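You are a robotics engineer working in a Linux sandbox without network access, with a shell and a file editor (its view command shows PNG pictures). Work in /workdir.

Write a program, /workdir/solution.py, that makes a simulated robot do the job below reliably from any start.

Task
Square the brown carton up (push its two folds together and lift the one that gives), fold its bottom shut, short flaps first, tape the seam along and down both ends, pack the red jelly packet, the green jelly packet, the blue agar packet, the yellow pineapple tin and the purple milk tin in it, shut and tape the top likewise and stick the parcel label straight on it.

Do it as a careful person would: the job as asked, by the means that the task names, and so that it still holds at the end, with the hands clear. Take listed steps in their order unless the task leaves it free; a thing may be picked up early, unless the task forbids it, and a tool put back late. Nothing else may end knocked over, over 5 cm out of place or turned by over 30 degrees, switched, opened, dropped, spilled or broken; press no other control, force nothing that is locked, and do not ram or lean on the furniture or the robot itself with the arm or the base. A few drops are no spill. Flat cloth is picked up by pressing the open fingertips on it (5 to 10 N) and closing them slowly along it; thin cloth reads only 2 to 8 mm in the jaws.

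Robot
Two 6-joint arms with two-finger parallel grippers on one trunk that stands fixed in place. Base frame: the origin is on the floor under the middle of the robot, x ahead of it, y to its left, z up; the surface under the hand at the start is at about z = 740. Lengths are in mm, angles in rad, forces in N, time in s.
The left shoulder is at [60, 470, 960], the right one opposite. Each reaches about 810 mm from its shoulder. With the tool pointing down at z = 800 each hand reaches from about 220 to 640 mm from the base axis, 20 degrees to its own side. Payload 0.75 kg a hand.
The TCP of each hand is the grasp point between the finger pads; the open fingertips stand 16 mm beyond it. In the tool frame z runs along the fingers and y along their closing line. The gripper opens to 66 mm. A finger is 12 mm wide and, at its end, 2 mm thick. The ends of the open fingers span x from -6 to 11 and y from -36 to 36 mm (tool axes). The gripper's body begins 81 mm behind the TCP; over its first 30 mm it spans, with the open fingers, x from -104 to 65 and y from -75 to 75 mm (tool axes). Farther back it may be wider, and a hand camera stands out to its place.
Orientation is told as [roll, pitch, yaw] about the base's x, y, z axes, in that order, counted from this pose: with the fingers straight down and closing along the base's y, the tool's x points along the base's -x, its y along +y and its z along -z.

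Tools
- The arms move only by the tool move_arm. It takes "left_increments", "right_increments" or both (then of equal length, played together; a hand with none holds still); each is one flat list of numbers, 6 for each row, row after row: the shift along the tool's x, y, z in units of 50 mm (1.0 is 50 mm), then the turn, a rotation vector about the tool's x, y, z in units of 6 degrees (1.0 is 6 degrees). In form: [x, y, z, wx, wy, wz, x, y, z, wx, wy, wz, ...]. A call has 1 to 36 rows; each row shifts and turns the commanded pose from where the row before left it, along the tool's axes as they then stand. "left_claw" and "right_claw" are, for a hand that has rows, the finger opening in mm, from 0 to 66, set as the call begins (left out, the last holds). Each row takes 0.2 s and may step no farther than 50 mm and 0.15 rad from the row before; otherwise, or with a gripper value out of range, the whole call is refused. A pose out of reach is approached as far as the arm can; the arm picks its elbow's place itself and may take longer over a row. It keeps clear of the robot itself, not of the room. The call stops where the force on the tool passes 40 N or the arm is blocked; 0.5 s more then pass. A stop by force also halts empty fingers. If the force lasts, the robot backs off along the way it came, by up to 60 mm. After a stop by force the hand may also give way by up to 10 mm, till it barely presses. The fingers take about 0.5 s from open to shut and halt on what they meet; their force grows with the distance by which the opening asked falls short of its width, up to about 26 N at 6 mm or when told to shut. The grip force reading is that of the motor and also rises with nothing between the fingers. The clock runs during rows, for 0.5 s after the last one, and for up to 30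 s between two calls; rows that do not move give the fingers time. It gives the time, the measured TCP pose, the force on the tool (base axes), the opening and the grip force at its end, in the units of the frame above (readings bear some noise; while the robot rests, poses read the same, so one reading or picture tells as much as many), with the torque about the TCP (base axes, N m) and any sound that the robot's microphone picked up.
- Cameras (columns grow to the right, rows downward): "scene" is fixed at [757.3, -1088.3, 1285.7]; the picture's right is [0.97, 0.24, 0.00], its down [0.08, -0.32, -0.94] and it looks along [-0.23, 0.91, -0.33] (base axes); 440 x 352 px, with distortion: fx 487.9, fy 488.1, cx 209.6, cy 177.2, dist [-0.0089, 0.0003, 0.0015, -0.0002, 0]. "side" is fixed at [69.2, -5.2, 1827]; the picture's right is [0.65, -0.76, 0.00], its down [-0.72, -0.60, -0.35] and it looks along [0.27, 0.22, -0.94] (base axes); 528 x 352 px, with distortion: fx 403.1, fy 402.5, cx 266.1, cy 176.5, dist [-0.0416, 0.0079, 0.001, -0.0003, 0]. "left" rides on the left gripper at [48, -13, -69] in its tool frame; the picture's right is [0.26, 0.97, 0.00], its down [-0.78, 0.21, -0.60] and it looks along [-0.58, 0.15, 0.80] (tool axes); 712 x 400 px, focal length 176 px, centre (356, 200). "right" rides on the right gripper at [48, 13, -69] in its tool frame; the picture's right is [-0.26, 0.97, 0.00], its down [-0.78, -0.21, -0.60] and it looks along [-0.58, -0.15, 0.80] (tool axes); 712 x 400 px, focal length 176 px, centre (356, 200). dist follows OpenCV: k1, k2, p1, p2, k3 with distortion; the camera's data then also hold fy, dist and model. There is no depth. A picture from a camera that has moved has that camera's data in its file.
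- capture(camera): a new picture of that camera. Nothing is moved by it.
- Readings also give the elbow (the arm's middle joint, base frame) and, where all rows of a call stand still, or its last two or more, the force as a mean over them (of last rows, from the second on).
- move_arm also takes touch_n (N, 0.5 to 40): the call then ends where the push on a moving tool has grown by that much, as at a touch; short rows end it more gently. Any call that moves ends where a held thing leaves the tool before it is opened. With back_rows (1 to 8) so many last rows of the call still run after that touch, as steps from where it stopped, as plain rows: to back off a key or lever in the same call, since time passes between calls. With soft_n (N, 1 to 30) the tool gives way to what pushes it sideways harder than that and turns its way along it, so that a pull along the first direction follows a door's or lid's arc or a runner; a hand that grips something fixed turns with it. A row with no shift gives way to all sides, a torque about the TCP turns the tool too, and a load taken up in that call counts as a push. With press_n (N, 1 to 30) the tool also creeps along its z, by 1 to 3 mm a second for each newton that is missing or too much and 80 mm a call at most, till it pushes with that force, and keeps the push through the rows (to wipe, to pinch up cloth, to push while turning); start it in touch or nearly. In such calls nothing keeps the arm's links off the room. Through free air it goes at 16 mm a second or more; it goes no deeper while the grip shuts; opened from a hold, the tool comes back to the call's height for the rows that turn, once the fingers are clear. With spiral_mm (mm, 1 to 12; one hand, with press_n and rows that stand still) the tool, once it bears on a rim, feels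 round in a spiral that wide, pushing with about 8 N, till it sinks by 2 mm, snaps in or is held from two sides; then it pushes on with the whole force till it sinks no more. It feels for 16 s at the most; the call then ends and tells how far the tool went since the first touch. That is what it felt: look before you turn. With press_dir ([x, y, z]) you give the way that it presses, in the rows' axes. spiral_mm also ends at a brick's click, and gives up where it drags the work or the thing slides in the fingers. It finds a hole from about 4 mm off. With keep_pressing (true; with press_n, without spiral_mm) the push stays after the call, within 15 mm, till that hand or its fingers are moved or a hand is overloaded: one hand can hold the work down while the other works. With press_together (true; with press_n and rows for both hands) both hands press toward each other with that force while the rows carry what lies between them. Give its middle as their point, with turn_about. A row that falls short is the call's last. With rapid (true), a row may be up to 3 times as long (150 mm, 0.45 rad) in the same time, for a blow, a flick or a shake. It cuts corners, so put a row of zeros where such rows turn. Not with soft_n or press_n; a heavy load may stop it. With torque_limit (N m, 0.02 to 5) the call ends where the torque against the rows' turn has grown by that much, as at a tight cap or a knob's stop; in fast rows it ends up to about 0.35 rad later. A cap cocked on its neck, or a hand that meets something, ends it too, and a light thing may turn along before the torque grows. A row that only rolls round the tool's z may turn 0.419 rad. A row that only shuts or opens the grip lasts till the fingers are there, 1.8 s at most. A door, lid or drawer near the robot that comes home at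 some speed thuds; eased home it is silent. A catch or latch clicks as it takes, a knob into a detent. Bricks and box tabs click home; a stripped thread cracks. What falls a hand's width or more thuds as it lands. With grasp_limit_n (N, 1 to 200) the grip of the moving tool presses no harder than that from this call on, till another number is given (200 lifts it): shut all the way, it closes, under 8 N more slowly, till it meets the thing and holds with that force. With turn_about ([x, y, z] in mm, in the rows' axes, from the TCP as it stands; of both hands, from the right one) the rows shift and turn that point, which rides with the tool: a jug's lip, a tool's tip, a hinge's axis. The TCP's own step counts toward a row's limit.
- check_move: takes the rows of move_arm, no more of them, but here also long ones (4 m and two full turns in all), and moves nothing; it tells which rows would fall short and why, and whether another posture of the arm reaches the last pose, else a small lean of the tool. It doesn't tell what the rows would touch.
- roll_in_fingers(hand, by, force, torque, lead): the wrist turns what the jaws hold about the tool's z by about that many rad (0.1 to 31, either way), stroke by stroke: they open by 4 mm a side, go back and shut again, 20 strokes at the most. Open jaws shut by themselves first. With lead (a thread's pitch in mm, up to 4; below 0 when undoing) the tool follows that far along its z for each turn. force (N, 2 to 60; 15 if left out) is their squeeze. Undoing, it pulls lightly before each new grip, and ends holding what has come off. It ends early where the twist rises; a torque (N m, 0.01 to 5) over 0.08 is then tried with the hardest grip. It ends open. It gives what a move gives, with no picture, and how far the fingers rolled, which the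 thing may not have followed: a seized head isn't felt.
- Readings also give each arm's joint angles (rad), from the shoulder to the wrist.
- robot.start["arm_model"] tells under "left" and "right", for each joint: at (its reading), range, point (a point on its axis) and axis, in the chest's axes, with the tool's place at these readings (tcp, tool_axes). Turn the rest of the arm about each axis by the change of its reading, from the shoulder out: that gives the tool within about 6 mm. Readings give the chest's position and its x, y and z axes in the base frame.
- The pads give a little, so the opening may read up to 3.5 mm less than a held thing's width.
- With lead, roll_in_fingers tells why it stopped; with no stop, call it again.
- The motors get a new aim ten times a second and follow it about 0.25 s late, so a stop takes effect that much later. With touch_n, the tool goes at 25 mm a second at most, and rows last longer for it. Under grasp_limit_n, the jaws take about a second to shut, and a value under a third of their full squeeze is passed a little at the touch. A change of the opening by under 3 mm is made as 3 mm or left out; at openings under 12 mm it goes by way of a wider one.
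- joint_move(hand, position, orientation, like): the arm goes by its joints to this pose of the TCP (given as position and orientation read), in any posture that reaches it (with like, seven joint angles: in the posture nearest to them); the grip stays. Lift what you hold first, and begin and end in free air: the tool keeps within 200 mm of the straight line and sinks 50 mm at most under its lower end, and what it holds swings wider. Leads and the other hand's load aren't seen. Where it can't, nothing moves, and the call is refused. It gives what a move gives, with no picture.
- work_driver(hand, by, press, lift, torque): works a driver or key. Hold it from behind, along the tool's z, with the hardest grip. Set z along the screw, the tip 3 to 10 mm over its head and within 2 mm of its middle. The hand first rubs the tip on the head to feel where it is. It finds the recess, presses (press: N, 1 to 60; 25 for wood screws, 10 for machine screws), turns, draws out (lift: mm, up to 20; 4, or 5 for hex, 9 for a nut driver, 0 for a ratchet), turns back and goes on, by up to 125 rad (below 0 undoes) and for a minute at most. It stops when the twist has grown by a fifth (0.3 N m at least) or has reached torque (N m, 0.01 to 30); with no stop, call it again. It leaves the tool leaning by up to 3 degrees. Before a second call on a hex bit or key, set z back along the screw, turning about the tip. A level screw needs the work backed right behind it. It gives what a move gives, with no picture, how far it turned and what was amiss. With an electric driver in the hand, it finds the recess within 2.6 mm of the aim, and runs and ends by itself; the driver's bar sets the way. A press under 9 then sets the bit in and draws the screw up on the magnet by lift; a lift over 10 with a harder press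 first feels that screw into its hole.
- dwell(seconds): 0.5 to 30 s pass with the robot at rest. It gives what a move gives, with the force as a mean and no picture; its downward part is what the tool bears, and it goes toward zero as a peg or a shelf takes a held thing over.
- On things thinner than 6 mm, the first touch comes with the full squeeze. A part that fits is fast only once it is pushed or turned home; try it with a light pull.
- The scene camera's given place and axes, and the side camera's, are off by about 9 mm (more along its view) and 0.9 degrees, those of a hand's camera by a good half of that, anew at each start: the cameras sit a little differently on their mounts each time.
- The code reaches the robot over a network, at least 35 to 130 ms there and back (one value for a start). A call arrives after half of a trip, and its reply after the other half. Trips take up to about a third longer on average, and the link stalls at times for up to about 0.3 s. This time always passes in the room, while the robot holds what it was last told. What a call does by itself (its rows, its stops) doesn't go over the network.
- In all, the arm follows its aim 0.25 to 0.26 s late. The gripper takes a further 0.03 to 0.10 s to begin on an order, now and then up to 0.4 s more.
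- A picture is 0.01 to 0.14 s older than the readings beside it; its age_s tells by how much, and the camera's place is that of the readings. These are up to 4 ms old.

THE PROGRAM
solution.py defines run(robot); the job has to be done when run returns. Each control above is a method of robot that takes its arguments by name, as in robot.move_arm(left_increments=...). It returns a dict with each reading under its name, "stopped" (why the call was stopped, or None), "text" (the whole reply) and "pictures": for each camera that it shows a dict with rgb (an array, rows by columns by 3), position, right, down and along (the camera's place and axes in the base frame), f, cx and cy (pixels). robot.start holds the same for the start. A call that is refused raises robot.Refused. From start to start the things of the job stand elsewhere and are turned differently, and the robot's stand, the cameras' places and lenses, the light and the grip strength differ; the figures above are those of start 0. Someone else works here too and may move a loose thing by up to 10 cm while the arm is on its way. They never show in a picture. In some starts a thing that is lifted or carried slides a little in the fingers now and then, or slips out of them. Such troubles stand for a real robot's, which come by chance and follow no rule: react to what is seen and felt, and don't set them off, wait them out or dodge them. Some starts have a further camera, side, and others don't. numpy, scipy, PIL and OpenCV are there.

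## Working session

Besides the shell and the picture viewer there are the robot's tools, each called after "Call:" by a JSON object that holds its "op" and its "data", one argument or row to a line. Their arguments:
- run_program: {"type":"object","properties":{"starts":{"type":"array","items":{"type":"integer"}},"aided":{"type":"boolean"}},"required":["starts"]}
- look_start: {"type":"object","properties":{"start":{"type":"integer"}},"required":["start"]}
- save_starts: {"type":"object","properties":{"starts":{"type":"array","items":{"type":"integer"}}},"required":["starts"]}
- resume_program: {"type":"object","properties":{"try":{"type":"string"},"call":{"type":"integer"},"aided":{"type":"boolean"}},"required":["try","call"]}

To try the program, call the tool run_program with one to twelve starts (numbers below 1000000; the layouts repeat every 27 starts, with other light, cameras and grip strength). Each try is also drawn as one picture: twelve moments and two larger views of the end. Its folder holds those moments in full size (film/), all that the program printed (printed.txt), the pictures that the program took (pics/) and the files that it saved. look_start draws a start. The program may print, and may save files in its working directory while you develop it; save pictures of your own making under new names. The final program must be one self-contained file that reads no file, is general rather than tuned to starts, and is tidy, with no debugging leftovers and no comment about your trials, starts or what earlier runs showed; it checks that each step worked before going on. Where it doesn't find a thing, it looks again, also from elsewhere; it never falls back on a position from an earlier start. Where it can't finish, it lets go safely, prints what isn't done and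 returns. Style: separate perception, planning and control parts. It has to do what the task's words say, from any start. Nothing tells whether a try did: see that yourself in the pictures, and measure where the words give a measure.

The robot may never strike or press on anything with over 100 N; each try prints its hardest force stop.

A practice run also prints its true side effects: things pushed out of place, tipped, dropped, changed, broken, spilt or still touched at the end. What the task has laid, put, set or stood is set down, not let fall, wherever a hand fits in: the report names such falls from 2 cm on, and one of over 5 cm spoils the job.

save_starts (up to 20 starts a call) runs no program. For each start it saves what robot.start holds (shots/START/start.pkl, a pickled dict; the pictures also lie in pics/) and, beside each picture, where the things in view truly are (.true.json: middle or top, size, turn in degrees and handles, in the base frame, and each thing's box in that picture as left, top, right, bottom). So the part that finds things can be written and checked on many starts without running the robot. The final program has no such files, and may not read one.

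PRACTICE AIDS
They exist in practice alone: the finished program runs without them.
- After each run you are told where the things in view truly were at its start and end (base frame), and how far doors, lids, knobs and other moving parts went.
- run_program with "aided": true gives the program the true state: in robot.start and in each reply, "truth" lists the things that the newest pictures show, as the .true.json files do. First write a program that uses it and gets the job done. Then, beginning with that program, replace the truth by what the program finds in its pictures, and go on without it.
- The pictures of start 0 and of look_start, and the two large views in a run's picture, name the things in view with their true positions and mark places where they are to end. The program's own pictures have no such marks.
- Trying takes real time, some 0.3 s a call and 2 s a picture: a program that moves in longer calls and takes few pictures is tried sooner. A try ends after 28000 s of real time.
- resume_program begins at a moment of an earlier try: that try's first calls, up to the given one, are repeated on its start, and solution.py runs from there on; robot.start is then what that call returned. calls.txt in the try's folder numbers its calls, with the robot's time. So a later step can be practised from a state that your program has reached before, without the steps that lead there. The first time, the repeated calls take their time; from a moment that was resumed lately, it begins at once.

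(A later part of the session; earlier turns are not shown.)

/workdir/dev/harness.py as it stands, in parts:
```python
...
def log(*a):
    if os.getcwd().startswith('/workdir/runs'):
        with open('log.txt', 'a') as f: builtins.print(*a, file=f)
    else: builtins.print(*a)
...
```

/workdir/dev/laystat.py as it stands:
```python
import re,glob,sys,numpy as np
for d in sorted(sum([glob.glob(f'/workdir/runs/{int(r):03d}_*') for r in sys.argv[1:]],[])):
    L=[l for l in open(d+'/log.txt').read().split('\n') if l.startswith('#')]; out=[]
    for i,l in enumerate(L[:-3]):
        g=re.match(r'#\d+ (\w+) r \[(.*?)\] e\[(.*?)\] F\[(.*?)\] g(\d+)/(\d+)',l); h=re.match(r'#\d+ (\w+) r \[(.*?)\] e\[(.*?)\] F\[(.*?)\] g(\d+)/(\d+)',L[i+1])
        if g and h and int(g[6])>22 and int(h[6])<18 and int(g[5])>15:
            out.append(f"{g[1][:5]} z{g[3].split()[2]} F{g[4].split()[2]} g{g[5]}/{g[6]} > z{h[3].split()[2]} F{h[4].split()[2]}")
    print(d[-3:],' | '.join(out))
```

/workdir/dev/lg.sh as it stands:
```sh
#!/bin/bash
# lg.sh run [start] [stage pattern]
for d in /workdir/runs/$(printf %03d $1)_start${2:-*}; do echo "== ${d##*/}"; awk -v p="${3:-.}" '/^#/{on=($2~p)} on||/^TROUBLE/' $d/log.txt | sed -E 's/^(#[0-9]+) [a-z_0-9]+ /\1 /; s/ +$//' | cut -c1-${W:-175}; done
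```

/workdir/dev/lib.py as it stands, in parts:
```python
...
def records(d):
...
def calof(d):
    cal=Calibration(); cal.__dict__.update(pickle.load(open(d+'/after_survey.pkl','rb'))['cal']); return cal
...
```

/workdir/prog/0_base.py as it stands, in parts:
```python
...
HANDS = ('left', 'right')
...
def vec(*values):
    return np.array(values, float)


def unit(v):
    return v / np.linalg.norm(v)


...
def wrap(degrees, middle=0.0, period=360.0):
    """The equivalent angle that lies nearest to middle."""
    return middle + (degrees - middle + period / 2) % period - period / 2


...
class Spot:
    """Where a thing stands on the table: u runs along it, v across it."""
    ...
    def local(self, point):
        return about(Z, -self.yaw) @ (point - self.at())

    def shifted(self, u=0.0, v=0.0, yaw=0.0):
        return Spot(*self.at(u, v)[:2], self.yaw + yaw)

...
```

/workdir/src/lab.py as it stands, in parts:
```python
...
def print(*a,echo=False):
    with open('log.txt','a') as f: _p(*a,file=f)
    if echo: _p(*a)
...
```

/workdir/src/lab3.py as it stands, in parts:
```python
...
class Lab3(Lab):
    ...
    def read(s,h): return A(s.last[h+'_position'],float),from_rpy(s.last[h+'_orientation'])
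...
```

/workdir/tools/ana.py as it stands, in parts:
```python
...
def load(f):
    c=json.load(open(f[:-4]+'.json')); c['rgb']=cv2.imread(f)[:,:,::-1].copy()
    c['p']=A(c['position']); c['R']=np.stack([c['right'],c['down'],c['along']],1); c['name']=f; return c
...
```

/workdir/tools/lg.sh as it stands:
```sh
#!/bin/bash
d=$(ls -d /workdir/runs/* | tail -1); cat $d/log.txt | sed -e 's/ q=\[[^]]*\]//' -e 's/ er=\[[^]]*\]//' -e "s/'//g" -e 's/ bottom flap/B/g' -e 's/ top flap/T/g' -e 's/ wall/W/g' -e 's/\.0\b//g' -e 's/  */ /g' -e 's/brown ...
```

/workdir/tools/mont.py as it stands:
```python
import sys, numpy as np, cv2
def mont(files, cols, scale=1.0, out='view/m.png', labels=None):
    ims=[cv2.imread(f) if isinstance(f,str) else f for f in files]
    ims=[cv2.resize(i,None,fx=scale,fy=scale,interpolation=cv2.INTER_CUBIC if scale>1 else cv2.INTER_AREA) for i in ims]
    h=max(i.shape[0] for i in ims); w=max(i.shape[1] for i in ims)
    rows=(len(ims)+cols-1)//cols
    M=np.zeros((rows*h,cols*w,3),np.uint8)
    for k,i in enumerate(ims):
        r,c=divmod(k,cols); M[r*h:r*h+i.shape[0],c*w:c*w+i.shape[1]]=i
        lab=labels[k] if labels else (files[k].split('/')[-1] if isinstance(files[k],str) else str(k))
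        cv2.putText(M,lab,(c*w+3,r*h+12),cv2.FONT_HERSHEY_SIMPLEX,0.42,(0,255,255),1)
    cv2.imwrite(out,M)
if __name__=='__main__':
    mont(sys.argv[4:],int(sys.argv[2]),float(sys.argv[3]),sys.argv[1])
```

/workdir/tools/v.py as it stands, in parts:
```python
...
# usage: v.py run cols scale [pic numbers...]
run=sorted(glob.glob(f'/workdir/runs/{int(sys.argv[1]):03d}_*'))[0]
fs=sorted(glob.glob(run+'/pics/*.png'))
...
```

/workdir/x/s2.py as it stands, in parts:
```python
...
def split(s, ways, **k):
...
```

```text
survey 36; park_gun 52; square 79; stand_up 95; fold_bottom 111; tape1 153; turn_box 175; fill 272; fold_top 291; tape2 333; return_gun 350; stick_label 375;

start 207: the program ran to its end; ended at 952 s after 401 calls; force stops 1, the hardest at 57 N; side effects: none; picture: runs/109_start207/film.png
truly, at the start (base frame, mm): brown carton middle [497.0, 183.0, 742.0], turned -111.0 degrees; red jelly packet middle [362.0, 437.0, 755.0], turned -110.0 degrees; brown carton inside top [460.0, 197.0, 818.0], turned -111.0 degrees; green jelly packet middle [448.0, 411.0, 755.0], turned -86.0 degrees; blue agar packet middle [477.0, 528.0, 752.0], turned -67.0 degrees; yellow pineapple tin middle [351.0, 531.0, 758.0], turned -106.0 degrees; purple milk tin middle [423.0, -285.0, 757.0], turned -108.0 degrees; parcel label middle [577.0, 463.0, 815.0], turned -76.0 degrees; brown carton back bottom flap middle [364.0, 74.0, 751.0], turned to 0.0 degrees (shut 90.0, open 0.0); brown carton right bottom flap middle [357.0, 44.0, 744.0], turned to -0.0 degrees (shut 90.0, open 0.0); brown carton back wall middle [442.0, 43.0, 751.0], turned to 178.0 degrees (shut 90.0, open 0.0); brown carton front bottom flap middle [419.0, 213.0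, 742.0], turned to 0.0 degrees (shut 90.0, open 0.0); brown carton left bottom flap middle [433.0, 240.0, 748.0], turned to 0.0 degrees (shut 90.0, open 0.0); brown carton back top flap middle [521.0, 13.0, 751.0], turned to 0.0 degrees (shut 90.0, open 0.0); brown carton left wall middle [508.0, 211.0, 748.0], turned to 2.0 degrees (shut 90.0, open 0.0); red tape gun middle [510.0, -165.0, 769.0], turned 10.0 degrees
truly, at the end (base frame, mm): brown carton middle [454.0, 63.0, 787.0], turned -52.0 degrees; red jelly packet middle [459.0, -11.0, 762.0], turned -52.0 degrees; brown carton inside top [393.0, 16.0, 748.0], turned -52.0 degrees; green jelly packet middle [400.0, -56.0, 762.0], turned -55.0 degrees; blue agar packet middle [331.0, 44.0, 759.0], turned -52.0 degrees; yellow pineapple tin middle [383.0, 90.0, 765.0], turned -76.0 degrees; purple milk tin middle [410.0, 35.0, 760.0], turned -138.0 degrees; parcel label middle [372.0, -3.0, 835.0], turned -142.0 degrees; label feeder middle [603.0, 469.0, 777.0], turned -76.0 degrees; red tape gun middle [495.0, -181.0, 769.0], turned 10.0 degrees; brown carton left top flap middle [354.0, 69.0, 829.0], turned to 90.0 degrees (shut 90.0, open 0.0); brown carton left wall middle [330.0, 98.0, 787.0], turned to 87.4 degrees (shut 90.0, open 0.0); brown carton front top flap middle [424.0, 39.0, 833.0], turned to 90.3 degrees (shut 90.0, open 0.0); brown carton right top flap middle [436.0, -42.0, 829.0], turned to 90.0 degrees (shut 90.0, open 0.0); brown carton right wall middle [461.0, -71.0, 787.0], turned to 87.4 degrees (shut 90.0, open 0.0); brown carton back top flap middle [367.0, -13.0, 833.0], turned to 90.3 degrees (shut 90.0, open 0.0)
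truly, parts that move: brown carton back bottom flap turns from 90 (shut) to 0 (open) degrees: 0 at the start, -1.5 to 90.5 on the way, 90 at the end; brown carton right bottom flap turns from 90 (shut) to 0 (open) degrees: -0 at the start, -1.6 to 172 on the way, 89.7 at the end; brown carton back wall turns from 90 (shut) to 0 (open) degrees: 178 at the start, 45 to 178 on the way, 92.6 at the end; brown carton front bottom flap turns from 90 (shut) to 0 (open) degrees: 0 at the start, -1.4 to 90.5 on the way, 90.1 at the end; brown carton left bottom flap turns from 90 (shut) to 0 (open) degrees: 0 at the start, -0.9 to 172 on the way, 89.7 at the end; brown carton back top flap turns from 90 (shut) to 0 (open) degrees: 0 at the start, -82.1 to 90.3 on the way, 90.3 at the end; brown carton left wall turns from 90 (shut) to 0 (open) degrees: 2 at the start, 2 to 135 on the way, 87.4 at the end; brown carton left top flap turns from 90 (shut) to 0 (open) degrees: 0 at the start, -76.4 to 115.8 on the way, 90 at the end
survey 36; park_gun 52; square 104; stand_up 120; fold_bottom 136; tape1 178; turn_box 200; fill 298; fold_top 317; tape2 359; return_gun 376; stick_label 401;

start 208: the program ran to its end; ended at 885 s after 361 calls; force stops 0; side effects: none; picture: runs/109_start208/film.png
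truly, at the start (base frame, mm): brown carton middle [451.0, 77.0, 742.0], turned -104.0 degrees; red jelly packet middle [333.0, 326.0, 755.0], turned -85.0 degrees; brown carton inside top [412.0, 86.0, 818.0], turned -104.0 degrees; green jelly packet middle [413.0, 301.0, 755.0], turned -93.0 degrees; blue agar packet middle [392.0, 436.0, 752.0], turned -84.0 degrees; yellow pineapple tin middle [299.0, 446.0, 758.0], turned -85.0 degrees; purple milk tin middle [395.0, -381.0, 757.0], turned -87.0 degrees; parcel label middle [514.0, 364.0, 815.0], turned -79.0 degrees; brown carton back bottom flap middle [334.0, -49.0, 751.0], turned to 0.0 degrees (shut 90.0, open 0.0); brown carton right bottom flap middle [330.0, -79.0, 744.0], turned to -0.0 degrees (shut 90.0, open 0.0); brown carton back wall middle [415.0, -69.0, 751.0], turned to 178.0 degrees (shut 90.0, open 0.0); label feeder middle [539.0, 369.0, 777.0], turned -79.0 degrees; brown carton right wall middle [408.0, -98.0, 744.0], turned to 2.0 degrees (shut 90.0, open 0.0); brown carton front bottom flap middle [369.0, 96.0, 742.0], turned to 0.0 degrees (shut 90.0, open 0.0); brown carton left bottom flap middle [380.0, 125.0, 748.0], turned to 0.0 degrees (shut 90.0, open 0.0); brown carton left wall middle [458.0, 106.0, 748.0], turned to 2.0 degrees (shut 90.0, open 0.0)
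truly, at the end (base frame, mm): red jelly packet middle [462.0, -20.0, 762.0], turned -52.0 degrees; brown carton inside top [397.0, 9.0, 748.0], turned -52.0 degrees; green jelly packet middle [404.0, -64.0, 762.0], turned -53.0 degrees; blue agar packet middle [332.0, 36.0, 759.0], turned -50.0 degrees; yellow pineapple tin middle [385.0, 84.0, 765.0], turned -57.0 degrees; purple milk tin middle [415.0, 29.0, 760.0], turned -74.0 degrees; parcel label middle [379.0, -11.0, 835.0], turned -142.0 degrees; label feeder middle [539.0, 369.0, 777.0], turned -79.0 degrees; red tape gun middle [446.0, -265.0, 769.0], turned 10.0 degrees; brown carton right top flap middle [440.0, -48.0, 829.0], turned to 90.0 degrees (shut 90.0, open 0.0); brown carton left top flap middle [358.0, 61.0, 829.0], turned to 90.0 degrees (shut 90.0, open 0.0); brown carton right wall middle [465.0, -77.0, 787.0], turned to 87.4 degrees (shut 90.0, open 0.0); brown carton left wall middle [333.0, 90.0, 787.0], turned to 87.4 degrees (shut 90.0, open 0.0); brown carton front top flap middle [427.0, 33.0, 833.0], turned to 90.3 degrees (shut 90.0, open 0.0); brown carton back top flap middle [371.0, -20.0, 833.0], turned to 90.3 degrees (shut 90.0, open 0.0); brown carton back wall middle [341.0, -44.0, 787.0], turned to 92.6 degrees (shut 90.0, open 0.0)
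truly, parts that move: brown carton back bottom flap turns from 90 (shut) to 0 (open) degrees: 0 at the start, 0 to 90.6 on the way, 90 at the end; brown carton right bottom flap turns from 90 (shut) to 0 (open) degrees: -0 at the start, -1.6 to 172 on the way, 89.7 at the end; brown carton back wall turns from 90 (shut) to 0 (open) degrees: 178 at the start, 45 to 178 on the way, 92.6 at the end; brown carton right wall turns from 90 (shut) to 0 (open) degrees: 2 at the start, 2 to 135 on the way, 87.4 at the end; brown carton front bottom flap turns from 90 (shut) to 0 (open) degrees: 0 at the start, 0 to 90.5 on the way, 90 at the end; brown carton left bottom flap turns from 90 (shut) to 0 (open) degrees: 0 at the start, -1.5 to 172 on the way, 89.7 at the end; brown carton left wall turns from 90 (shut) to 0 (open) degrees: 2 at the start, 2 to 135 on the way, 87.4 at the end; brown carton right top flap turns from 90 (shut) to 0 (open) degrees: -0 at the start, -78.8 to 113.2 on the way, 90 at the end
survey 36; park_gun 52; square 78; stand_up 94; fold_bottom 110; tape1 152; turn_box 174; fill 253; fold_top 277; tape2 319; return_gun 336; stick_label 361;

start 209: the program ran to its end; ended at 871 s after 356 calls; force stops 0; side effects: none; picture: runs/109_start209/film.png
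truly, at the start (base frame, mm): red jelly packet middle [341.0, 387.0, 755.0], turned -102.0 degrees; brown carton inside top [437.0, 140.0, 818.0], turned -102.0 degrees; green jelly packet middle [415.0, 360.0, 755.0], turned -90.0 degrees; blue agar packet middle [426.0, 471.0, 752.0], turned -73.0 degrees; yellow pineapple tin middle [315.0, 492.0, 758.0], turned -105.0 degrees; purple milk tin middle [403.0, -343.0, 757.0], turned -108.0 degrees; parcel label middle [553.0, 422.0, 815.0], turned -100.0 degrees; brown carton back bottom flap middle [361.0, 3.0, 751.0], turned to 0.0 degrees (shut 90.0, open 0.0); brown carton back wall middle [443.0, -15.0, 751.0], turned to 178.0 degrees (shut 90.0, open 0.0); brown carton right wall middle [436.0, -45.0, 744.0], turned to 2.0 degrees (shut 90.0, open 0.0); brown carton front bottom flap middle [393.0, 149.0, 742.0], turned to 0.0 degrees (shut 90.0, open 0.0); brown carton back top flap middle [525.0, -33.0, 751.0], turned to 0.0 degrees (shut 90.0, open 0.0); brown carton left bottom flap middle [404.0, 178.0, 748.0], turned to 0.0 degrees (shut 90.0, open 0.0); brown carton left wall middle [482.0, 160.0, 748.0], turned to 2.0 degrees (shut 90.0, open 0.0); red tape gun middle [460.0, -215.0, 769.0], turned 10.0 degrees; brown carton front top flap middle [557.0, 113.0, 742.0], turned to 0.0 degrees (shut 90.0, open 0.0)
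truly, at the end (base frame, mm): red jelly packet middle [459.0, -10.0, 762.0], turned -52.0 degrees; green jelly packet middle [403.0, -56.0, 762.0], turned -52.0 degrees; blue agar packet middle [331.0, 44.0, 759.0], turned -51.0 degrees; yellow pineapple tin middle [382.0, 91.0, 765.0], turned -76.0 degrees; purple milk tin middle [408.0, 31.0, 762.0], turned -105.0 degrees; parcel label middle [372.0, -5.0, 835.0], turned -141.0 degrees; label feeder middle [578.0, 418.0, 777.0], turned -100.0 degrees; red tape gun middle [448.0, -217.0, 769.0], turned 10.0 degrees; brown carton left top flap middle [355.0, 68.0, 829.0], turned to 90.0 degrees (shut 90.0, open 0.0); brown carton left wall middle [330.0, 96.0, 787.0], turned to 87.4 degrees (shut 90.0, open 0.0); brown carton front top flap middle [425.0, 40.0, 833.0], turned to 90.3 degrees (shut 90.0, open 0.0); brown carton right top flap middle [439.0, -41.0, 829.0], turned to 90.0 degrees (shut 90.0, open 0.0); brown carton right wall middle [464.0, -70.0, 787.0], turned to 87.4 degrees (shut 90.0, open 0.0); brown carton back top flap middle [369.0, -14.0, 833.0], turned to 90.3 degrees (shut 90.0, open 0.0); brown carton back wall middle [340.0, -38.0, 787.0], turned to 92.6 degrees (shut 90.0, open 0.0)
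truly, parts that move: brown carton back bottom flap turns from 90 (shut) to 0 (open) degrees: 0 at the start, -1.5 to 90.5 on the way, 90 at the end; brown carton back wall turns from 90 (shut) to 0 (open) degrees: 178 at the start, 45 to 178 on the way, 92.6 at the end; brown carton right wall turns from 90 (shut) to 0 (open) degrees: 2 at the start, 2 to 135 on the way, 87.4 at the end; brown carton front bottom flap turns from 90 (shut) to 0 (open) degrees: 0 at the start, -1.4 to 90.4 on the way, 90 at the end; brown carton back top flap turns from 90 (shut) to 0 (open) degrees: 0 at the start, -80.3 to 90.3 on the way, 90.3 at the end; brown carton left bottom flap turns from 90 (shut) to 0 (open) degrees: 0 at the start, -1.2 to 172 on the way, 89.7 at the end; brown carton left wall turns from 90 (shut) to 0 (open) degrees: 2 at the start, 2 to 135 on the way, 87.4 at the end; brown carton front top flap turns from 90 (shut) to 0 (open) degrees: 0 at the start, -73.4 to 90.5 on the way, 90.3 at the end
survey 36; park_gun 52; square 78; stand_up 94; fold_bottom 110; tape1 152; turn_box 174; fill 253; fold_top 272; tape2 314; return_gun 331; stick_label 356;
```

```bash
cd /workdir; grep -H -E "STOP|LETGO|CHECK|TROUBLE" runs/109_*/log.txt | cut -c10-230; python3 dev/laystat.py 109 | cut -c1-170; W=150 dev/lg.sh 109 200 tape1 | head -24
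```

```text
start200/log.txt:#117 tape1 r [484 -435 890] e[26 0 -26] F[-1 0 0] g0/10  STOP stopped in row 10 (right hand): the held thing left the tool; the commanded pose is now the measured one
start200/log.txt:   LETGO Stopped('stopped in row 10 (right hand): the held thing left the tool; the commanded pose is now the
start200/log.txt:   CHECK ends_are_taped False
start200/log.txt:   CHECK ends_are_taped False
start206/log.txt:   LETGO Mishap('the fingers do not hold the purple milk tin')
start206/log.txt:   CHECK shows_in_box False
start207/log.txt:#215 fill l [367 455 788] e[5 14 19] F[0 0 6] g61/0  STOP stopped in row 7 (left hand): the force on the tool passed its limit at 57 N (the readings are from after the 
start207/log.txt:   LETGO Stopped('stopped in row 7 (left hand): the force on the tool passed its limit at 57 N (the readings 
start207/log.txt:   CHECK shows_in_box False
200 park_ z3 F11 g22/30 > z2 F2 | tape1 z1 F0 g22/30 > z2 F6 | tape2 z4 F0 g22/30 > z2 F3 | retur z5 F0 g22/29 > z0 F2
201 park_ z0 F0 g22/25 > z2 F3 | tape1 z3 F-1 g22/26 > z2 F4 | tape2 z4 F-1 g22/24 > z4 F4 | retur z5 F0 g22/26 > z2 F1
202 park_ z0 F-1 g22/31 > z5 F4 | tape1 z1 F0 g22/29 > z1 F4 | tape2 z1 F0 g22/30 > z2 F6 | retur z1 F-1 g22/31 > z2 F9
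203 park_ z4 F14 g22/33 > z2 F3 | tape1 z1 F0 g22/32 > z2 F8 | tape2 z3 F-1 g22/32 > z5 F6 | retur z2 F1 g22/32 > z1 F4
204 park_ z5 F11 g22/32 > z3 F4 | tape1 z3 F-1 g22/33 > z1 F4 | tape2 z4 F0 g22/33 > z4 F6 | retur z3 F0 g22/32 > z1 F1
205 park_ z3 F12 g22/32 > z3 F10 | tape1 z1 F0 g22/33 > z1 F6 | tape2 z1 F0 g22/33 > z-1 F5 | retur z3 F0 g22/32 > z5 F13
206 park_ z3 F12 g22/27 > z2 F3 | tape1 z1 F0 g22/26 > z2 F6 | tape2 z2 F1 g22/25 > z0 F4 | retur z2 F0 g22/26 > z2 F7
207 park_ z3 F9 g22/31 > z2 F3 | tape1 z2 F0 g22/32 > z2 F4 | tape2 z1 F0 g22/31 > z1 F4 | retur z1 F1 g22/30 > z5 F11
208 park_ z-2 F-1 g22/30 > z2 F4 | tape1 z1 F-1 g22/29 > z2 F5 | tape2 z2 F-1 g22/29 > z2 F3 | retur z2 F-1 g22/29 > z2 F12
209 park_ z0 F-1 g22/32 > z0 F4 | tape1 z2 F-1 g22/31 > z3 F4 | tape2 z4 F0 g22/32 > z3 F3 | retur z3 F0 g22/32 > z2 F3
212 park_ z0 F-2 g22/32 > z1 F3 | tape1 z2 F0 g22/32 > z2 F3 | tape2 z4 F0 g22/33 > z5 F4 | retur z5 F-1 g22/32 > z3 F2
220 park_ z4 F8 g22/32 > z4 F4 | tape1 z5 F0 g22/32 > z4 F6 | tape2 z5 F0 g22/33 > z5 F5 | retur z4 F-1 g22/32 > z4 F0
== 109_start200
#112 r [563 -438 858] e[-1 -4 -1] F[2 0 4] g66/0
   fit gun None
   fit gun [ 468 -435    0] m0.96 n64 s0.8
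#114 r [542 -436 819] e[0 -2 1] F[11 2 -4] g54/0
#115 r [529 -436 775] e[1 -2 2] F[11 2 -4] g51/0
#116 r [529 -436 775] e[1 -1 2] F[8 0 0] g22/12
#117 r [484 -435 890] e[26 0 -26] F[-1 0 0] g0/10  STOP stopped in row 10 (right hand): the held thing left the tool; the commanded pose is now the me
   LETGO Stopped('stopped in row 10 (right hand): the held thing left the tool; the commanded pose is now the
#118 l [367 118 1067] e[0 0 0] F[-2 1 -1] g66/0 | r [484 -435 890] e[0 0 0] F[0 0 1] g66/0
#119 l [358 141 1107] e[0 -3 -3] F[1 -1 -4] g66/0
#121 r [484 -435 995] e[0 -1 -5] F[0 0 -4] g66/0
#123 l [372 120 1026] e[1 -1 -1] F[-4 4 -1] g66/0 | r [370 -113 1028] e[0 -1 1] F[-5 -5 -1] g66/0
   fit taped card [409   4 -47  87  52  86  53  85] m0.87 n271 s0.5
#126 l [299 172 1016] e[2 -1 0] F[6 -4 2] g66/0 | r [466 -174 1016] e[2 0 -1] F[-8 -3 -2] g66/0
   CHECK ends_are_taped False
#129 l [312 143 1098] e[1 0 2] F[-4 3 -4] g66/0 | r [468 -142 1094] e[1 -1 -1] F[-10 -6 -5] g66/0
   CHECK ends_are_taped False
#132 r [562 -435 857] e[-1 -1 -2] F[1 1 4] g66/0
   fit gun None
   fit gun [ 469 -458   -1] m0.89 n59 s0.8
#134 r [565 -463 858] e[1 -3 -1] F[2 0 3] g66/0
   fit gun None
   fit gun [ 470 -460   -1] m0.94 n63 s0.8
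```

```bash
cd /workdir && cat > dev/ends.py <<'E'
"""ends.py RUN: the last hand pictures of the finished box, one per start."""
import sys,glob,cv2,numpy as np
ims=[]
for d in sorted(glob.glob(f'/workdir/runs/{int(sys.argv[1]):03d}_*')):
    f=sorted(glob.glob(d+'/pics/*_right.png'),key=lambda f:int(f.split('/')[-1].split('_')[0]))[-1]
    im=cv2.resize(cv2.imread(f)[0:190,200:500],None,fx=1.1,fy=1.1); cv2.putText(im,d.split('start')[1],(5,20),0,0.7,(0,255,0),2); ims.append(im)
while len(ims)%4: ims.append(ims[0]*0)
cv2.imwrite('/workdir/view/m.png',np.vstack([np.hstack(ims[i:i+4]) for i in range(0,len(ims),4)]))
E
python3 dev/ends.py 109
```

```text
(no output)
```

View /workdir/view/m.png

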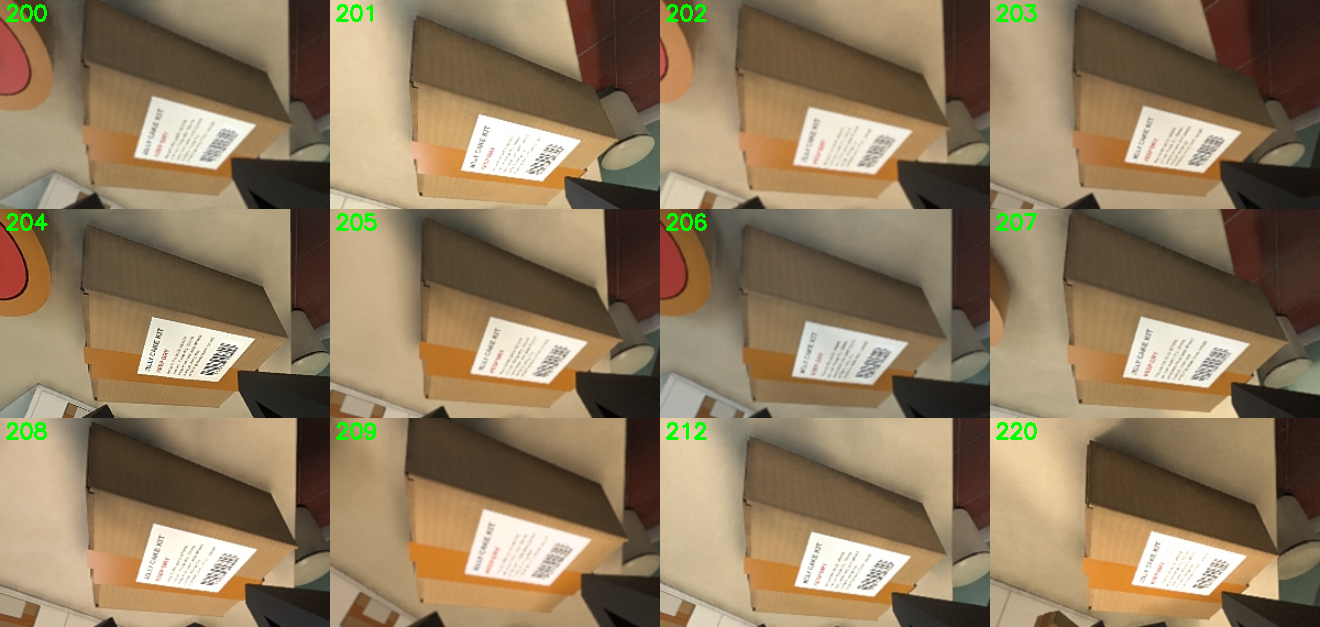

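```bash
cd /workdir && ls view | head -50; ls view | grep -i leaf; ls . 
```

```text
a.png
b.png
m.png
__pycache__
dev
exp
pics
prog
runs
shots
solution.py
src
start0
tools
view
x
```

```bash
cd /workdir && cat > /tmp/t4.py <<'E'
exec(open('/workdir/dev/lib.py').read())
best=[]
for d in sorted(glob.glob('/workdir/runs/109_*'))[:12]:
    cal=calof(d)
    for r in records(d):
        t=r['seen'].get('carton leaflet')
        if t and r['cam'] in HANDS:
            p=vec(*r['pic']['position']); c=vec(*t['centre']); a=vec(*r['pic']['along'])
            best.append((np.linalg.norm(c-p)/max(0.2,unit(c-p)@a)**.5,r['file'],t))
best.sort(key=lambda x:x[0]); print(best[0]); print([ (int(b[0]),b[1][14:]) for b in best[:6]])
ims=[cv2.imread(b[1]) for b in best[:2]]
cv2.imwrite('/workdir/view/m.png',np.hstack(ims))
E
python3 /tmp/t4.py; grep -rl -i leaflet exp src tools 2>/dev/null | head
```

```text
(np.float64(412.48903533480484), '/workdir/runs/109_start200/pics/040_left.png', {'name': 'carton leaflet', 'centre': [756.0, 188.0, 873.0], 'size': [420.0, 193.0, 265.0], 'yaw': -95.0, 'tilt': 0, 'foot_top_z': [740.0, 1005.0]})
[(412, '109_start200/pics/040_left.png'), (419, '109_start204/pics/040_left.png'), (436, '109_start200/pics/022_left.png'), (438, '109_start202/pics/040_left.png'), (444, '109_start204/pics/022_left.png'), (458, '109_start200/pics/025_left.png')]
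```

View /workdir/view/m.png

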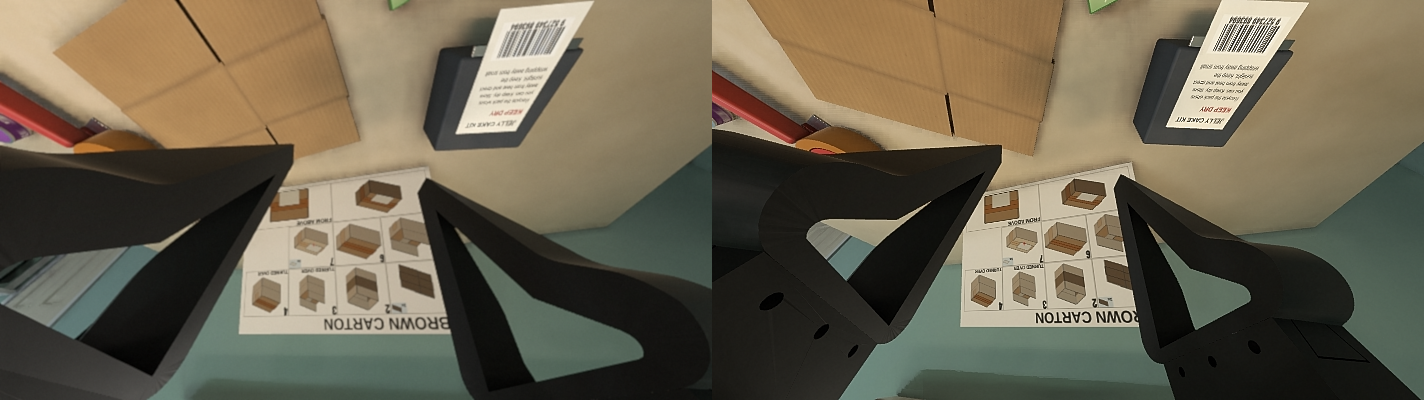

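```bash
cd /workdir && python3 - <<'E'
import cv2,numpy as np
im=cv2.imread('runs/109_start204/pics/040_left.png')
a=cv2.resize(im[155:335,240:440][::-1,::-1],None,fx=4,fy=4,interpolation=cv2.INTER_CUBIC)
cv2.imwrite('view/m.png',a)
E
cat > /tmp/t5.py <<'E'
exec(open('/workdir/dev/lib.py').read())
for d in sorted(glob.glob('/workdir/runs/109_*')):
    T={}
    for r in records(d)[-6:]: T.update(r['seen'])
    c=T.get('brown carton'); l=T['parcel label']
    if c:
        s=Spot(*c['centre'][:2],c['yaw']).shifted(v=-77); print(d[-3:],s.local(vec(*l['centre'])),wrap(l['yaw']-c['yaw'],0,90),l.get('tilt'),l['size'],l.get('foot_top_z'))
E
python3 /tmp/t5.py
```

```text
200 [  2.31 -28.87  95.  ] 0.0 0 [76.0, 114.0, 0.0] [834.0, 835.0]
201 [  4.96 -29.41  95.  ] 0.0 0 [76.0, 114.0, 0.0] [834.0, 835.0]
202 [  1.97 -26.06  95.  ] 1.0 0 [76.0, 114.0, 0.0] [834.0, 836.0]
203 [  1.16 -27.8   95.  ] 0.0 0 [76.0, 114.0, 0.0] [834.0, 835.0]
204 [  1.39 -30.93  95.  ] 1.0 0 [76.0, 114.0, 0.0] [834.0, 836.0]
205 [ -6.09 -27.45  95.  ] -1.0 0 [76.0, 114.0, 0.0] [834.0, 835.0]
206 [  3.76 -26.41  95.  ] 0.0 0 [76.0, 114.0, 0.0] [834.0, 836.0]
207 [  1.52 -28.25  95.  ] 0.0 0 [76.0, 114.0, 0.0] [834.0, 835.0]
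208 [  2.98 -25.78  95.  ] -1.0 0 [76.0, 114.0, 0.0] [834.0, 835.0]
209 [  0.61 -30.3   95.  ] 0.0 0 [76.0, 114.0, 0.0] [834.0, 835.0]
212 [  2.31 -28.87  95.  ] 0.0 0 [76.0, 114.0, 0.0] [834.0, 835.0]
220 [  1.87 -31.06  95.  ] -1.0 0 [76.0, 114.0, 0.0] [834.0, 835.0]
```

View /workdir/view/m.png

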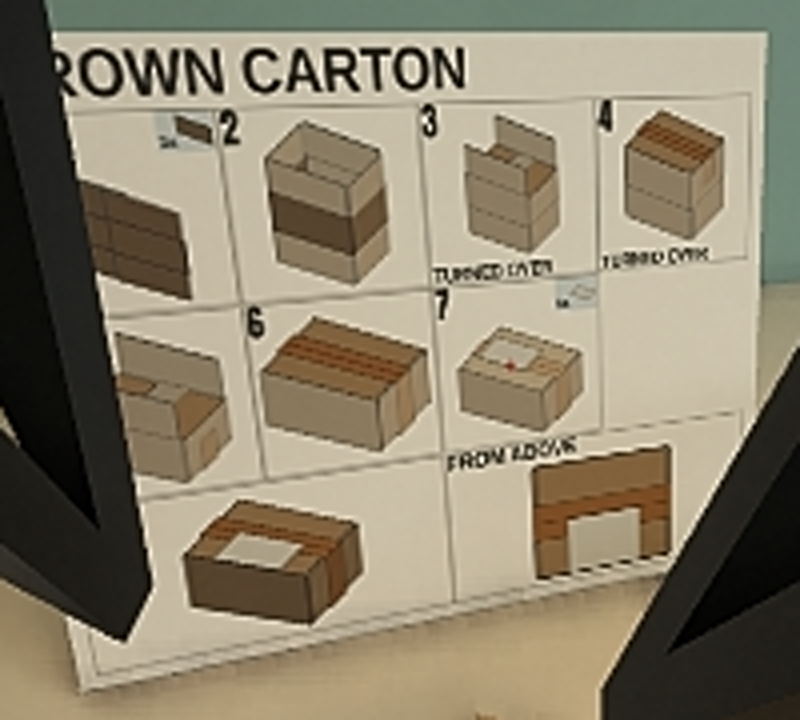

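```bash
cd /workdir && python3 - <<'E'
import cv2
im=cv2.imread('runs/109_start205/film.png'); print(im.shape)
h=im.shape[0]
cv2.imwrite('view/m.png',im[int(h*0.56):])
E
cat start0/pics/000_side.json | head -c 600; ls shots/0/pics; python3 -c "
import json
d=json.load(open('/workdir/shots/0/pics/000_side.true.json')); d=d if isinstance(d,list) else d.get('things',d)
for t in d:
    if 'label' in t['name'] or t['name'] in('brown carton','brown carton inside top') or 'top flap' in t['name']: print(t)
"
```

```text
(1000, 1280, 3)
{"position": [69.2, -5.2, 1827.0], "right": [0.6453, -0.7639, 0.0], "down": [-0.7162, -0.605, -0.3479], "along": [0.2657, 0.2245, -0.9375], "f": 403.1, "cx": 266.1, "cy": 176.5, "fy": 402.5, "dist": [-0.0416, 0.0079, 0.001, -0.0003, 0], "model": "radial", "age_s": 0.106}000_left.json
000_left.png
000_left.true.json
000_right.json
000_right.png
000_right.true.json
000_scene.json
000_scene.png
000_scene.true.json
000_side.json
000_side.png
000_side.true.json
{'name': 'parcel label', 'centre': [558.0, 443.0, 815.0], 'size': [76.0, 114.0, 0.0], 'yaw': -109.0, 'tilt': 0, 'foot_top_z': [814.0, 816.0], 'box': [235, 67, 281, 103]}
{'name': 'brown carton back top flap', 'centre': [526.0, 28.0, 751.0], 'handles': [[556.0, 24.0, 751.0]], 'moves': 'turns', 'axis': [0.14, 0.99, 0.0], 'pivot': [488.0, 33.0, 751.0], 'now': 0.0, 'shut_open': [90.0, 0.0], 'box': [328, 152, 398, 206]}
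{'name': 'brown carton front top flap', 'centre': [547.0, 176.0, 742.0], 'handles': [[577.0, 172.0, 742.0]], 'moves': 'turns', 'axis': [-0.14, -0.99, 0.0], 'pivot': [509.0, 181.0, 742.0], 'now': 0.0, 'shut_open': [90.0, 0.0], 'box': [310, 119, 346, 168]}
```

View /workdir/view/m.png

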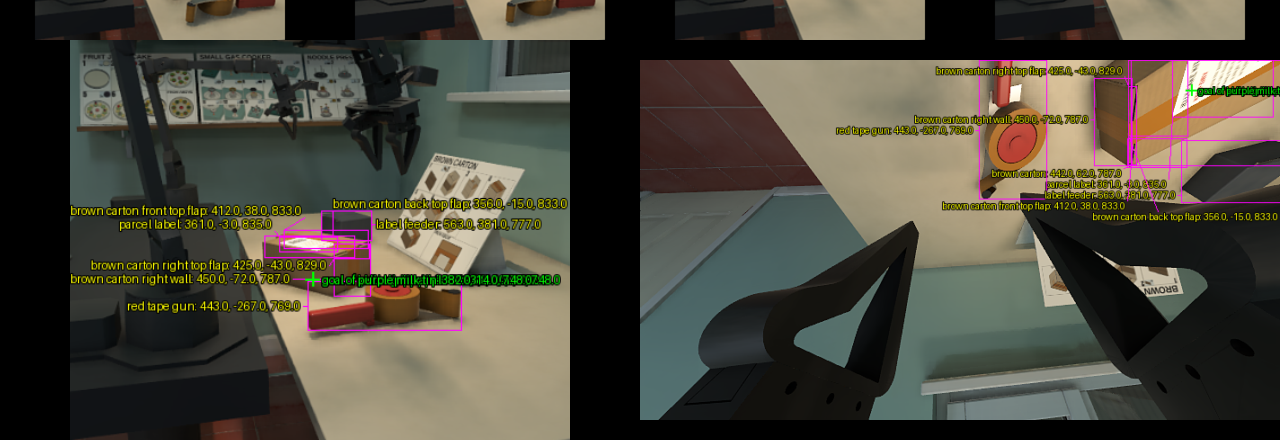

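```bash
cd /workdir && W=150 dev/lg.sh 109 207 square | sed -n '8,48p' | cut -c1-120; W=170 dev/lg.sh 109 207 fill | sed -n '8,30p'; W=170 dev/lg.sh 109 206 fill | grep -B9 -A14 LETGO
```

```text
#60 l [392 162 904] e[0 0 1] F[2 0 4] g66/0 | r [391 -72 900] e[-1 0 -2] F[1 0 3] g66/0
   fit card [437 123 -91   2] m0.99 n294 s0.4
#63 l [438 246 783] e[0 1 -3] F[0 -1 3] g56/0 | r [432 -159 783] e[-1 -1 -3] F[-5 -3 4] g56/0
#64 l [437 247 756] e[-2 2 0] F[-4 1 11] g56/0 | r [434 -155 764] e[1 3 9] F[-7 -3 19] g56/0
#65 l [436 220 759] e[-3 -8 0] F[-7 5 4] g56/0
#66 l [439 227 757] e[0 2 0] F[0 0 8] g56/1
#67 l [438 226 757] e[0 -1 0] F[-2 6 3] g56/0 | r [432 -149 763] e[-1 10 8] F[-7 -7 13] g56/1
#68 l [382 217 764] e[-5 -13 4] F[7 -4 -6] g56/0 | r [372 -136 846] e[-10 11 2] F[4 4 -6] g56/0
#69 l [381 214 765] e[-5 -16 5] F[4 -3 -5] g56/0 | r [366 -132 846] e[-15 15 2] F[2 1 -5] g56/0
#70 l [379 212 766] e[-8 -18 6] F[1 -1 -6] g56/0 | r [364 -130 846] e[-17 17 2] F[2 2 -4] g56/0
#71 l [386 228 759] e[0 -5 2] F[0 2 8] g56/0 | r [378 -61 881] e[-5 3 -2] F[-8 -8 -1] g56/0
#73 l [435 16 919] e[-30 -33 4] F[-8 6 0] g56/0 | r [441 -102 902] e[-24 31 6] F[-4 -4 1] g56/0
#74 l [467 142 777] e[2 1 -1] F[4 -3 -7] g56/0 | r [463 -176 894] e[-2 1 1] F[10 6 -1] g56/0
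#75 l [427 104 1015] e[0 0 -3] F[10 -6 1] g66/0 | r [426 -130 1016] e[-1 0 -1] F[8 6 2] g66/0
   fit card [425 100 -91   2] m1.00 n305 s0.5
#78 l [387 141 903] e[2 0 -1] F[1 0 3] g66/0 | r [382 -91 903] e[-3 2 -1] F[1 1 3] g66/0
   fit card [424  99 -91   2] m0.98 n284 s0.4
#81 l [391 157 793] e[0 1 -2] F[1 -1 3] g40/0 | r [384 -98 793] e[-1 -1 -2] F[1 1 4] g40/0
#82 l [392 160 766] e[1 4 2] F[-4 6 19] g39/0 | r [384 -99 770] e[-1 -3 5] F[-8 -11 23] g39/0
#83 l [398 177 770] e[3 0 5] F[4 -4 4] g40/0 | r [400 -82 768] e[5 -5 4] F[-6 -11 14] g40/0
#84 l [395 179 802] e[0 2 -2] F[1 0 -6] g40/0 | r [394 -77 805] e[-1 -1 0] F[1 2 -7] g40/0
#85 l [392 162 901] e[0 0 -2] F[2 1 4] g66/0 | r [389 -73 902] e[-3 -1 -1] F[1 1 4] g66/0
   fit card [436 118 -90   2] m1.00 n293 s0.4
#88 l [437 242 784] e[0 1 -2] F[2 0 3] g56/0 | r [435 -163 786] e[0 -1 0] F[-1 0 2] g56/0
#89 l [437 243 756] e[0 2 -1] F[-2 2 9] g56/0 | r [434 -163 757] e[-1 -1 1] F[-11 -8 14] g56/1
#90 l [435 212 759] e[-2 -6 1] F[-8 7 4] g56/0
#91 l [438 220 758] e[1 1 1] F[-2 2 8] g56/0
#92 l [438 218 759] e[1 -2 2] F[0 6 7] g56/0 | r [435 -161 758] e[0 5 2] F[8 0 1] g55/0
#93 l [385 219 761] e[0 -4 2] F[7 2 -9] g56/0 | r [381 -151 846] e[-3 2 1] F[1 -5 -6] g56/0
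#94 l [384 219 761] e[-1 -4 2] F[4 6 -6] g56/0 | r [381 -151 847] e[-3 3 2] F[0 -8 -4] g56/0
#95 l [384 219 761] e[-1 -4 2] F[6 7 -9] g56/0 | r [380 -149 848] e[-3 4 3] F[4 -8 -3] g56/0
#96 l [384 217 762] e[-1 -6 3] F[5 6 -8] g56/0 | r [379 -147 849] e[-5 6 4] F[1 -9 -2] g56/0
#97 l [379 209 764] e[-6 -14 5] F[4 5 -7] g56/0 | r [372 -139 850] e[-12 15 5] F[2 -5 0] g56/0
#98 l [389 227 759] e[3 3 2] F[1 5 3] g56/0 | r [388 -78 885] e[4 -6 1] F[-5 -12 3] g56/0
#100 l [463 44 925] e[-2 -5 11] F[-8 19 9] g56/1 | r [461 -128 903] e[-4 6 6] F[-8 -17 2] g56/0
#101 l [467 142 780] e[2 1 1] F[8 -4 -7] g56/0 | r [464 -175 894] e[-1 1 0] F[10 6 -1] g56/0
#102 l [428 104 1018] e[1 0 1] F[7 -5 0] g66/0 | r [425 -129 1016] e[-2 1 -1] F[8 6 1] g66/0
   fit card [462   9 -92  67] m0.96 n274 s0.5
DONE square 104 [461.0, 5.0, 742.0] y-92 t0 sh 67 b:0,0,0,0 t:0,-0,0,0
#207 l [364 118 1004] e[0 1 -3] F[6 -6 0] g66/0 | r [362 -117 1007] e[-3 0 0] F[-6 -4 -2] g66/0
   fit card [406   9 -51  93 -41 -40 -38 -38] m0.94 n292 s0.4
#210 l [378 477 841] e[0 1 -3] F[2 1 4] g66/0
   fit red None
#212 l [365 439 920] e[1 -1 -1] F[1 1 3] g66/0
   fit red [ 363  440 -110] m0.87 n59 s0.6
#214 l [372 468 815] e[0 3 -3] F[1 1 3] g61/0
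#215 l [367 455 788] e[5 14 19] F[0 0 6] g61/0  STOP stopped in row 7 (left hand): the force on the tool passed its limit at 57 N (the readings are from after the
   LETGO Stopped('stopped in row 7 (left hand): the force on the tool passed its limit at 57 N (the readings
#216 l [368 455 788] e[1 0 0] F[3 2 6] g66/1 | r [363 -117 1009] e[0 0 0] F[-2 -2 -2] g66/0
#217 r [356 -142 1049] e[1 0 -2] F[0 1 -3] g66/0
#219 l [373 477 998] e[-2 0 -2] F[1 0 -4] g66/0
#221 l [367 126 1006] e[-1 0 -1] F[1 0 3] g66/0
   fit card [407   9 -51  93 -42 -39 -38 -38] m0.96 n137 s0.6
   CHECK shows_in_box False
#223 l [373 478 845] e[-3 0 1] F[1 0 2] g66/0
   fit red None
#225 l [363 440 921] e[-1 -2 0] F[1 0 3] g66/0
   fit red [ 334  455 -109] m0.94 n60 s0.6
#227 l [345 494 844] e[-3 1 0] F[-2 0 2] g66/0
   fit red None
#229 l [334 457 922] e[-1 0 1] F[1 1 4] g66/0
   fit red [ 334  455 -110] m0.88 n61 s0.6
#239 l [383 91 794] e[1 -3 2] F[1 0 6] g58/0
#240 l [382 91 929] e[1 -3 -1] F[2 -4 -4] g58/0
#241 l [369 138 1005] e[1 -2 -2] F[6 -6 0] g66/0
   fit card [403  24 -50  92 -41 -40 -37 -38] m0.98 n144 s0.6
#243 r [341 -290 857] e[-1 0 -1] F[0 1 4] g66/0
   fit purple [ 342 -291    0] m1.00 n36 s10.0
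#245 r [340 -290 827] e[-2 1 -1] F[0 0 4] g59/0
#246 r [341 -290 775] e[-1 1 2] F[-3 -2 13] g58/0
#247 r [339 -291 771] e[-3 0 -2] F[0 0 2] g0/12
   LETGO Mishap('the fingers do not hold the purple milk tin')
#248 l [368 138 1007] e[0 -2 0] F[4 -3 0] g66/0 | r [338 -291 770] e[-4 -1 -3] F[0 0 1] g66/0
#249 l [361 162 1048] e[1 -3 -1] F[2 -1 -5] g66/0
#251 r [342 -290 998] e[0 0 -2] F[1 0 -5] g66/0
#253 r [365 -93 1008] e[0 0 1] F[-5 -4 0] g66/0
   fit card [402  27 -50  93 -41 -40 -36 -41] m0.91 n171 s0.6
   CHECK shows_in_box False
#255 r [341 -292 857] e[-1 -1 -1] F[0 1 4] g66/0
   fit purple None
#257 r [408 -316 907] e[0 -2 -1] F[0 0 2] g66/0
   fit purple [ 394 -246    0] m1.00 n36 s10.0
#259 r [394 -245 857] e[0 1 -1] F[1 0 3] g66/0
   fit purple [ 394 -246    0] m1.00 n36 s10.0
#261 r [392 -246 826] e[-2 0 -2] F[1 1 2] g59/0
#262 r [392 -246 771] e[-2 0 -2] F[1 1 3] g59/0
```

```bash
cd /workdir && cat > dev/sq.py <<'E'
import re,glob,sys
for d in sorted(sum([glob.glob(f'/workdir/runs/{int(r):03d}_*') for r in sys.argv[1:]],[])):
    L=[l for l in open(d+'/log.txt').read().split('\n') if re.match(r'#\d+ square',l)]; out=[]
    for i,l in enumerate(L[:-4]):
        if 'g56' in l and 'g56' not in L[i-1] or i==0 and 'g56' in l:
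            e=re.findall(r'e\[(.*?)\]',L[i+1]); e4=re.findall(r'e\[(.*?)\]',L[i+4]); e5=re.findall(r'e\[(.*?)\]',L[i+5])
            n=next(k for k in range(i,len(L)) if 'g66' in L[k])-i
            out.append(f'land {e} sq {e4} lift {e5} n{n}')
    print(d[-3:],' || '.join(out).replace("'",''))
E
python3 dev/sq.py 97 102 109
```

```text
135 land [0 0 0, 0 -2 2] sq [1 0 1, 3 2 2] lift [-1 -5 2, -3 1 -2] n13
136 land [-1 3 -1, 0 -1 2] sq [-5 -4 0, 3 3 2] lift [-2 -5 2, -1 2 0] n13
137 land [-3 3 -1, 1 -3 2] sq [-2 -3 0, -1 3 2] lift [-1 -5 2, -1 2 0] n13
138 land [-1 2 -1, 0 -1 2] sq [-1 1 1, 0 3 2] lift [2 -4 2, -2 0 -1] n12
141 land [0 2 0, 0 -2 2] sq [-1 -4 0, 1 4 2] lift [-1 -4 4, -2 3 -1] n13
143 land [0 3 -1, 0 -4 1] sq [-3 -5 0, 2 3 2] lift [0 -5 3, -1 2 -2] n13
145 land [-1 0 0, -1 -3 2] sq [-4 -5 1, 2 4 2] lift [-3 -7 4, -1 3 0] n13 || land [-3 -7 4, -1 3 0] sq [-4 -8 4, -3 4 0] lift [-13 -17 9, -5 12 1] n9
146 land [0 3 -1, -2 -1 1] sq [-1 -1 0, -5 7 1] lift [-1 -6 2, -3 3 1] n13
147 land [0 2 -1, 1 -3 3] sq [-2 -5 0, 1 2 2] lift [0 -4 3, -2 1 -1] n13
148 land [-2 2 -1, 0 0 1] sq [0 -2 0, 0 5 1] lift [-2 -7 1, -3 5 2] n13 || land [0 1 0] sq [-3 -7 1, -3 5 3] lift [-2 -7 2, -2 5 4] n11 || land [-2 -7 1, -3 5 2] sq [-2 -7 2, -5 7 4] lift [-9 -16 3, -13 17 6] n9
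156 land [-1 3 -1, -3 0 1] sq [-6 -5 1, -1 4 2] lift [-4 -6 2, -2 3 1] n13
161 land [-2 1 -1, 0 -1 2] sq [-4 -3 -1, 3 4 2] lift [1 -3 3, -2 3 -1] n12
166 land [1 4 -1, 0 -2 2] sq [-3 -4 1, 1 4 2] lift [-1 -4 4, -1 2 -1] n12 || land [-1 -4 4, -1 2 -1] sq [-14 -15 9, -5 11 0] lift [-1 1 1, 4 -7 2] n8
167 land [0 4 -2, -2 -2 1] sq [-3 -4 1, 1 4 2] lift [0 -4 2, -2 3 0] n13
169 land [0 3 -2, 0 -2 2] sq [-3 -4 -1, 2 3 2] lift [-1 -4 2, -1 3 0] n12
172 land [0 1 0, -1 0 3] sq [-2 -4 1, 1 4 2] lift [-1 -6 4, -1 3 -1] n13
178 land [0 3 -1, 0 -1 2] sq [-3 -4 0, 3 4 3] lift [-1 -6 2, -1 3 -2] n12
179 land [-2 2 0, 3 -3 2] sq [-1 2 0, 1 5 2] lift [-2 -6 1, -5 2 0] n14
180 land [-1 2 0, 0 -3 2] sq [-2 -4 0, -1 3 2] lift [-1 -5 1, -3 1 -1] n13
181 land [-1 3 -2, 0 -2 2] sq [-3 -4 0, 2 4 2] lift [0 -4 3, -1 3 0] n13
184 land [1 4 -2, 1 -2 2] sq [-5 -5 -1, 2 4 2] lift [-2 -5 2, -1 4 -1] n13
185 land [-2 3 0, -1 -4 1] sq [-2 -2 1, -3 5 2] lift [-2 -5 2, -2 1 0] n13
186 land [0 2 0, -1 -2 2] sq [-2 -5 0, 0 5 2] lift [-1 -7 3, -2 2 -1] n13
187 land [0 2 -2, 1 -1 2] sq [-4 -5 0, 3 3 2] lift [-2 -6 2, -2 2 -1] n12
200 land [-1 1 -1, -1 -2 2] sq [1 -1 1, 0 4 3] lift [0 -7 0, -3 3 -1] n13
201 land [0 2 -2, 0 -2 2] sq [-2 -4 0, 2 2 3] lift [0 -4 2, -2 2 1] n12
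202 land [-2 2 -1, 0 -3 1] sq [-1 -4 -1, -4 6 1] lift [-3 -7 1, -2 4 1] n13
203 land [0 2 -1, 0 -2 2] sq [-2 -5 0, 0 5 3] lift [0 -7 3, -3 4 0] n13
204 land [-3 2 -1, 1 -3 1] sq [-1 -2 0, 0 4 1] lift [-3 -6 2, -2 3 0] n13
205 land [-1 1 -2, 1 -1 2] sq [-1 -4 1, 3 4 3] lift [0 -6 3, -1 2 -1] n13
206 land [-2 2 -1, 1 -1 2] sq [-3 -4 0, 2 3 2] lift [-1 -5 1, -3 2 -1] n13 || land [-1 -5 1, -3 2 -1] sq [-1 -5 1, -4 4 1] lift [-7 -13 3, -13 14 2] n9
207 land [-2 2 0, 1 3 9] sq [0 -1 0, -1 10 8] lift [-5 -13 4, -10 11 2] n11 || land [0 2 -1, -1 -1 1] sq [1 -2 2, 0 5 2] lift [0 -4 2, -3 2 1] n13
208 land [0 1 -2, 0 0 3] sq [-3 -4 1, 3 4 3] lift [0 -5 2, -1 2 -1] n13
209 land [0 3 -1, 1 -2 2] sq [-3 -4 0, 2 4 3] lift [-1 -5 3, -2 3 -1] n13
212 land [-1 3 -2, 0 -2 2] sq [0 -3 1, 3 4 2] lift [-2 -6 2, -2 1 0] n13
220 land [0 2 -1, -1 1 3] sq [-2 -5 0, 1 3 3] lift [-1 -5 2, -1 2 0] n13
```

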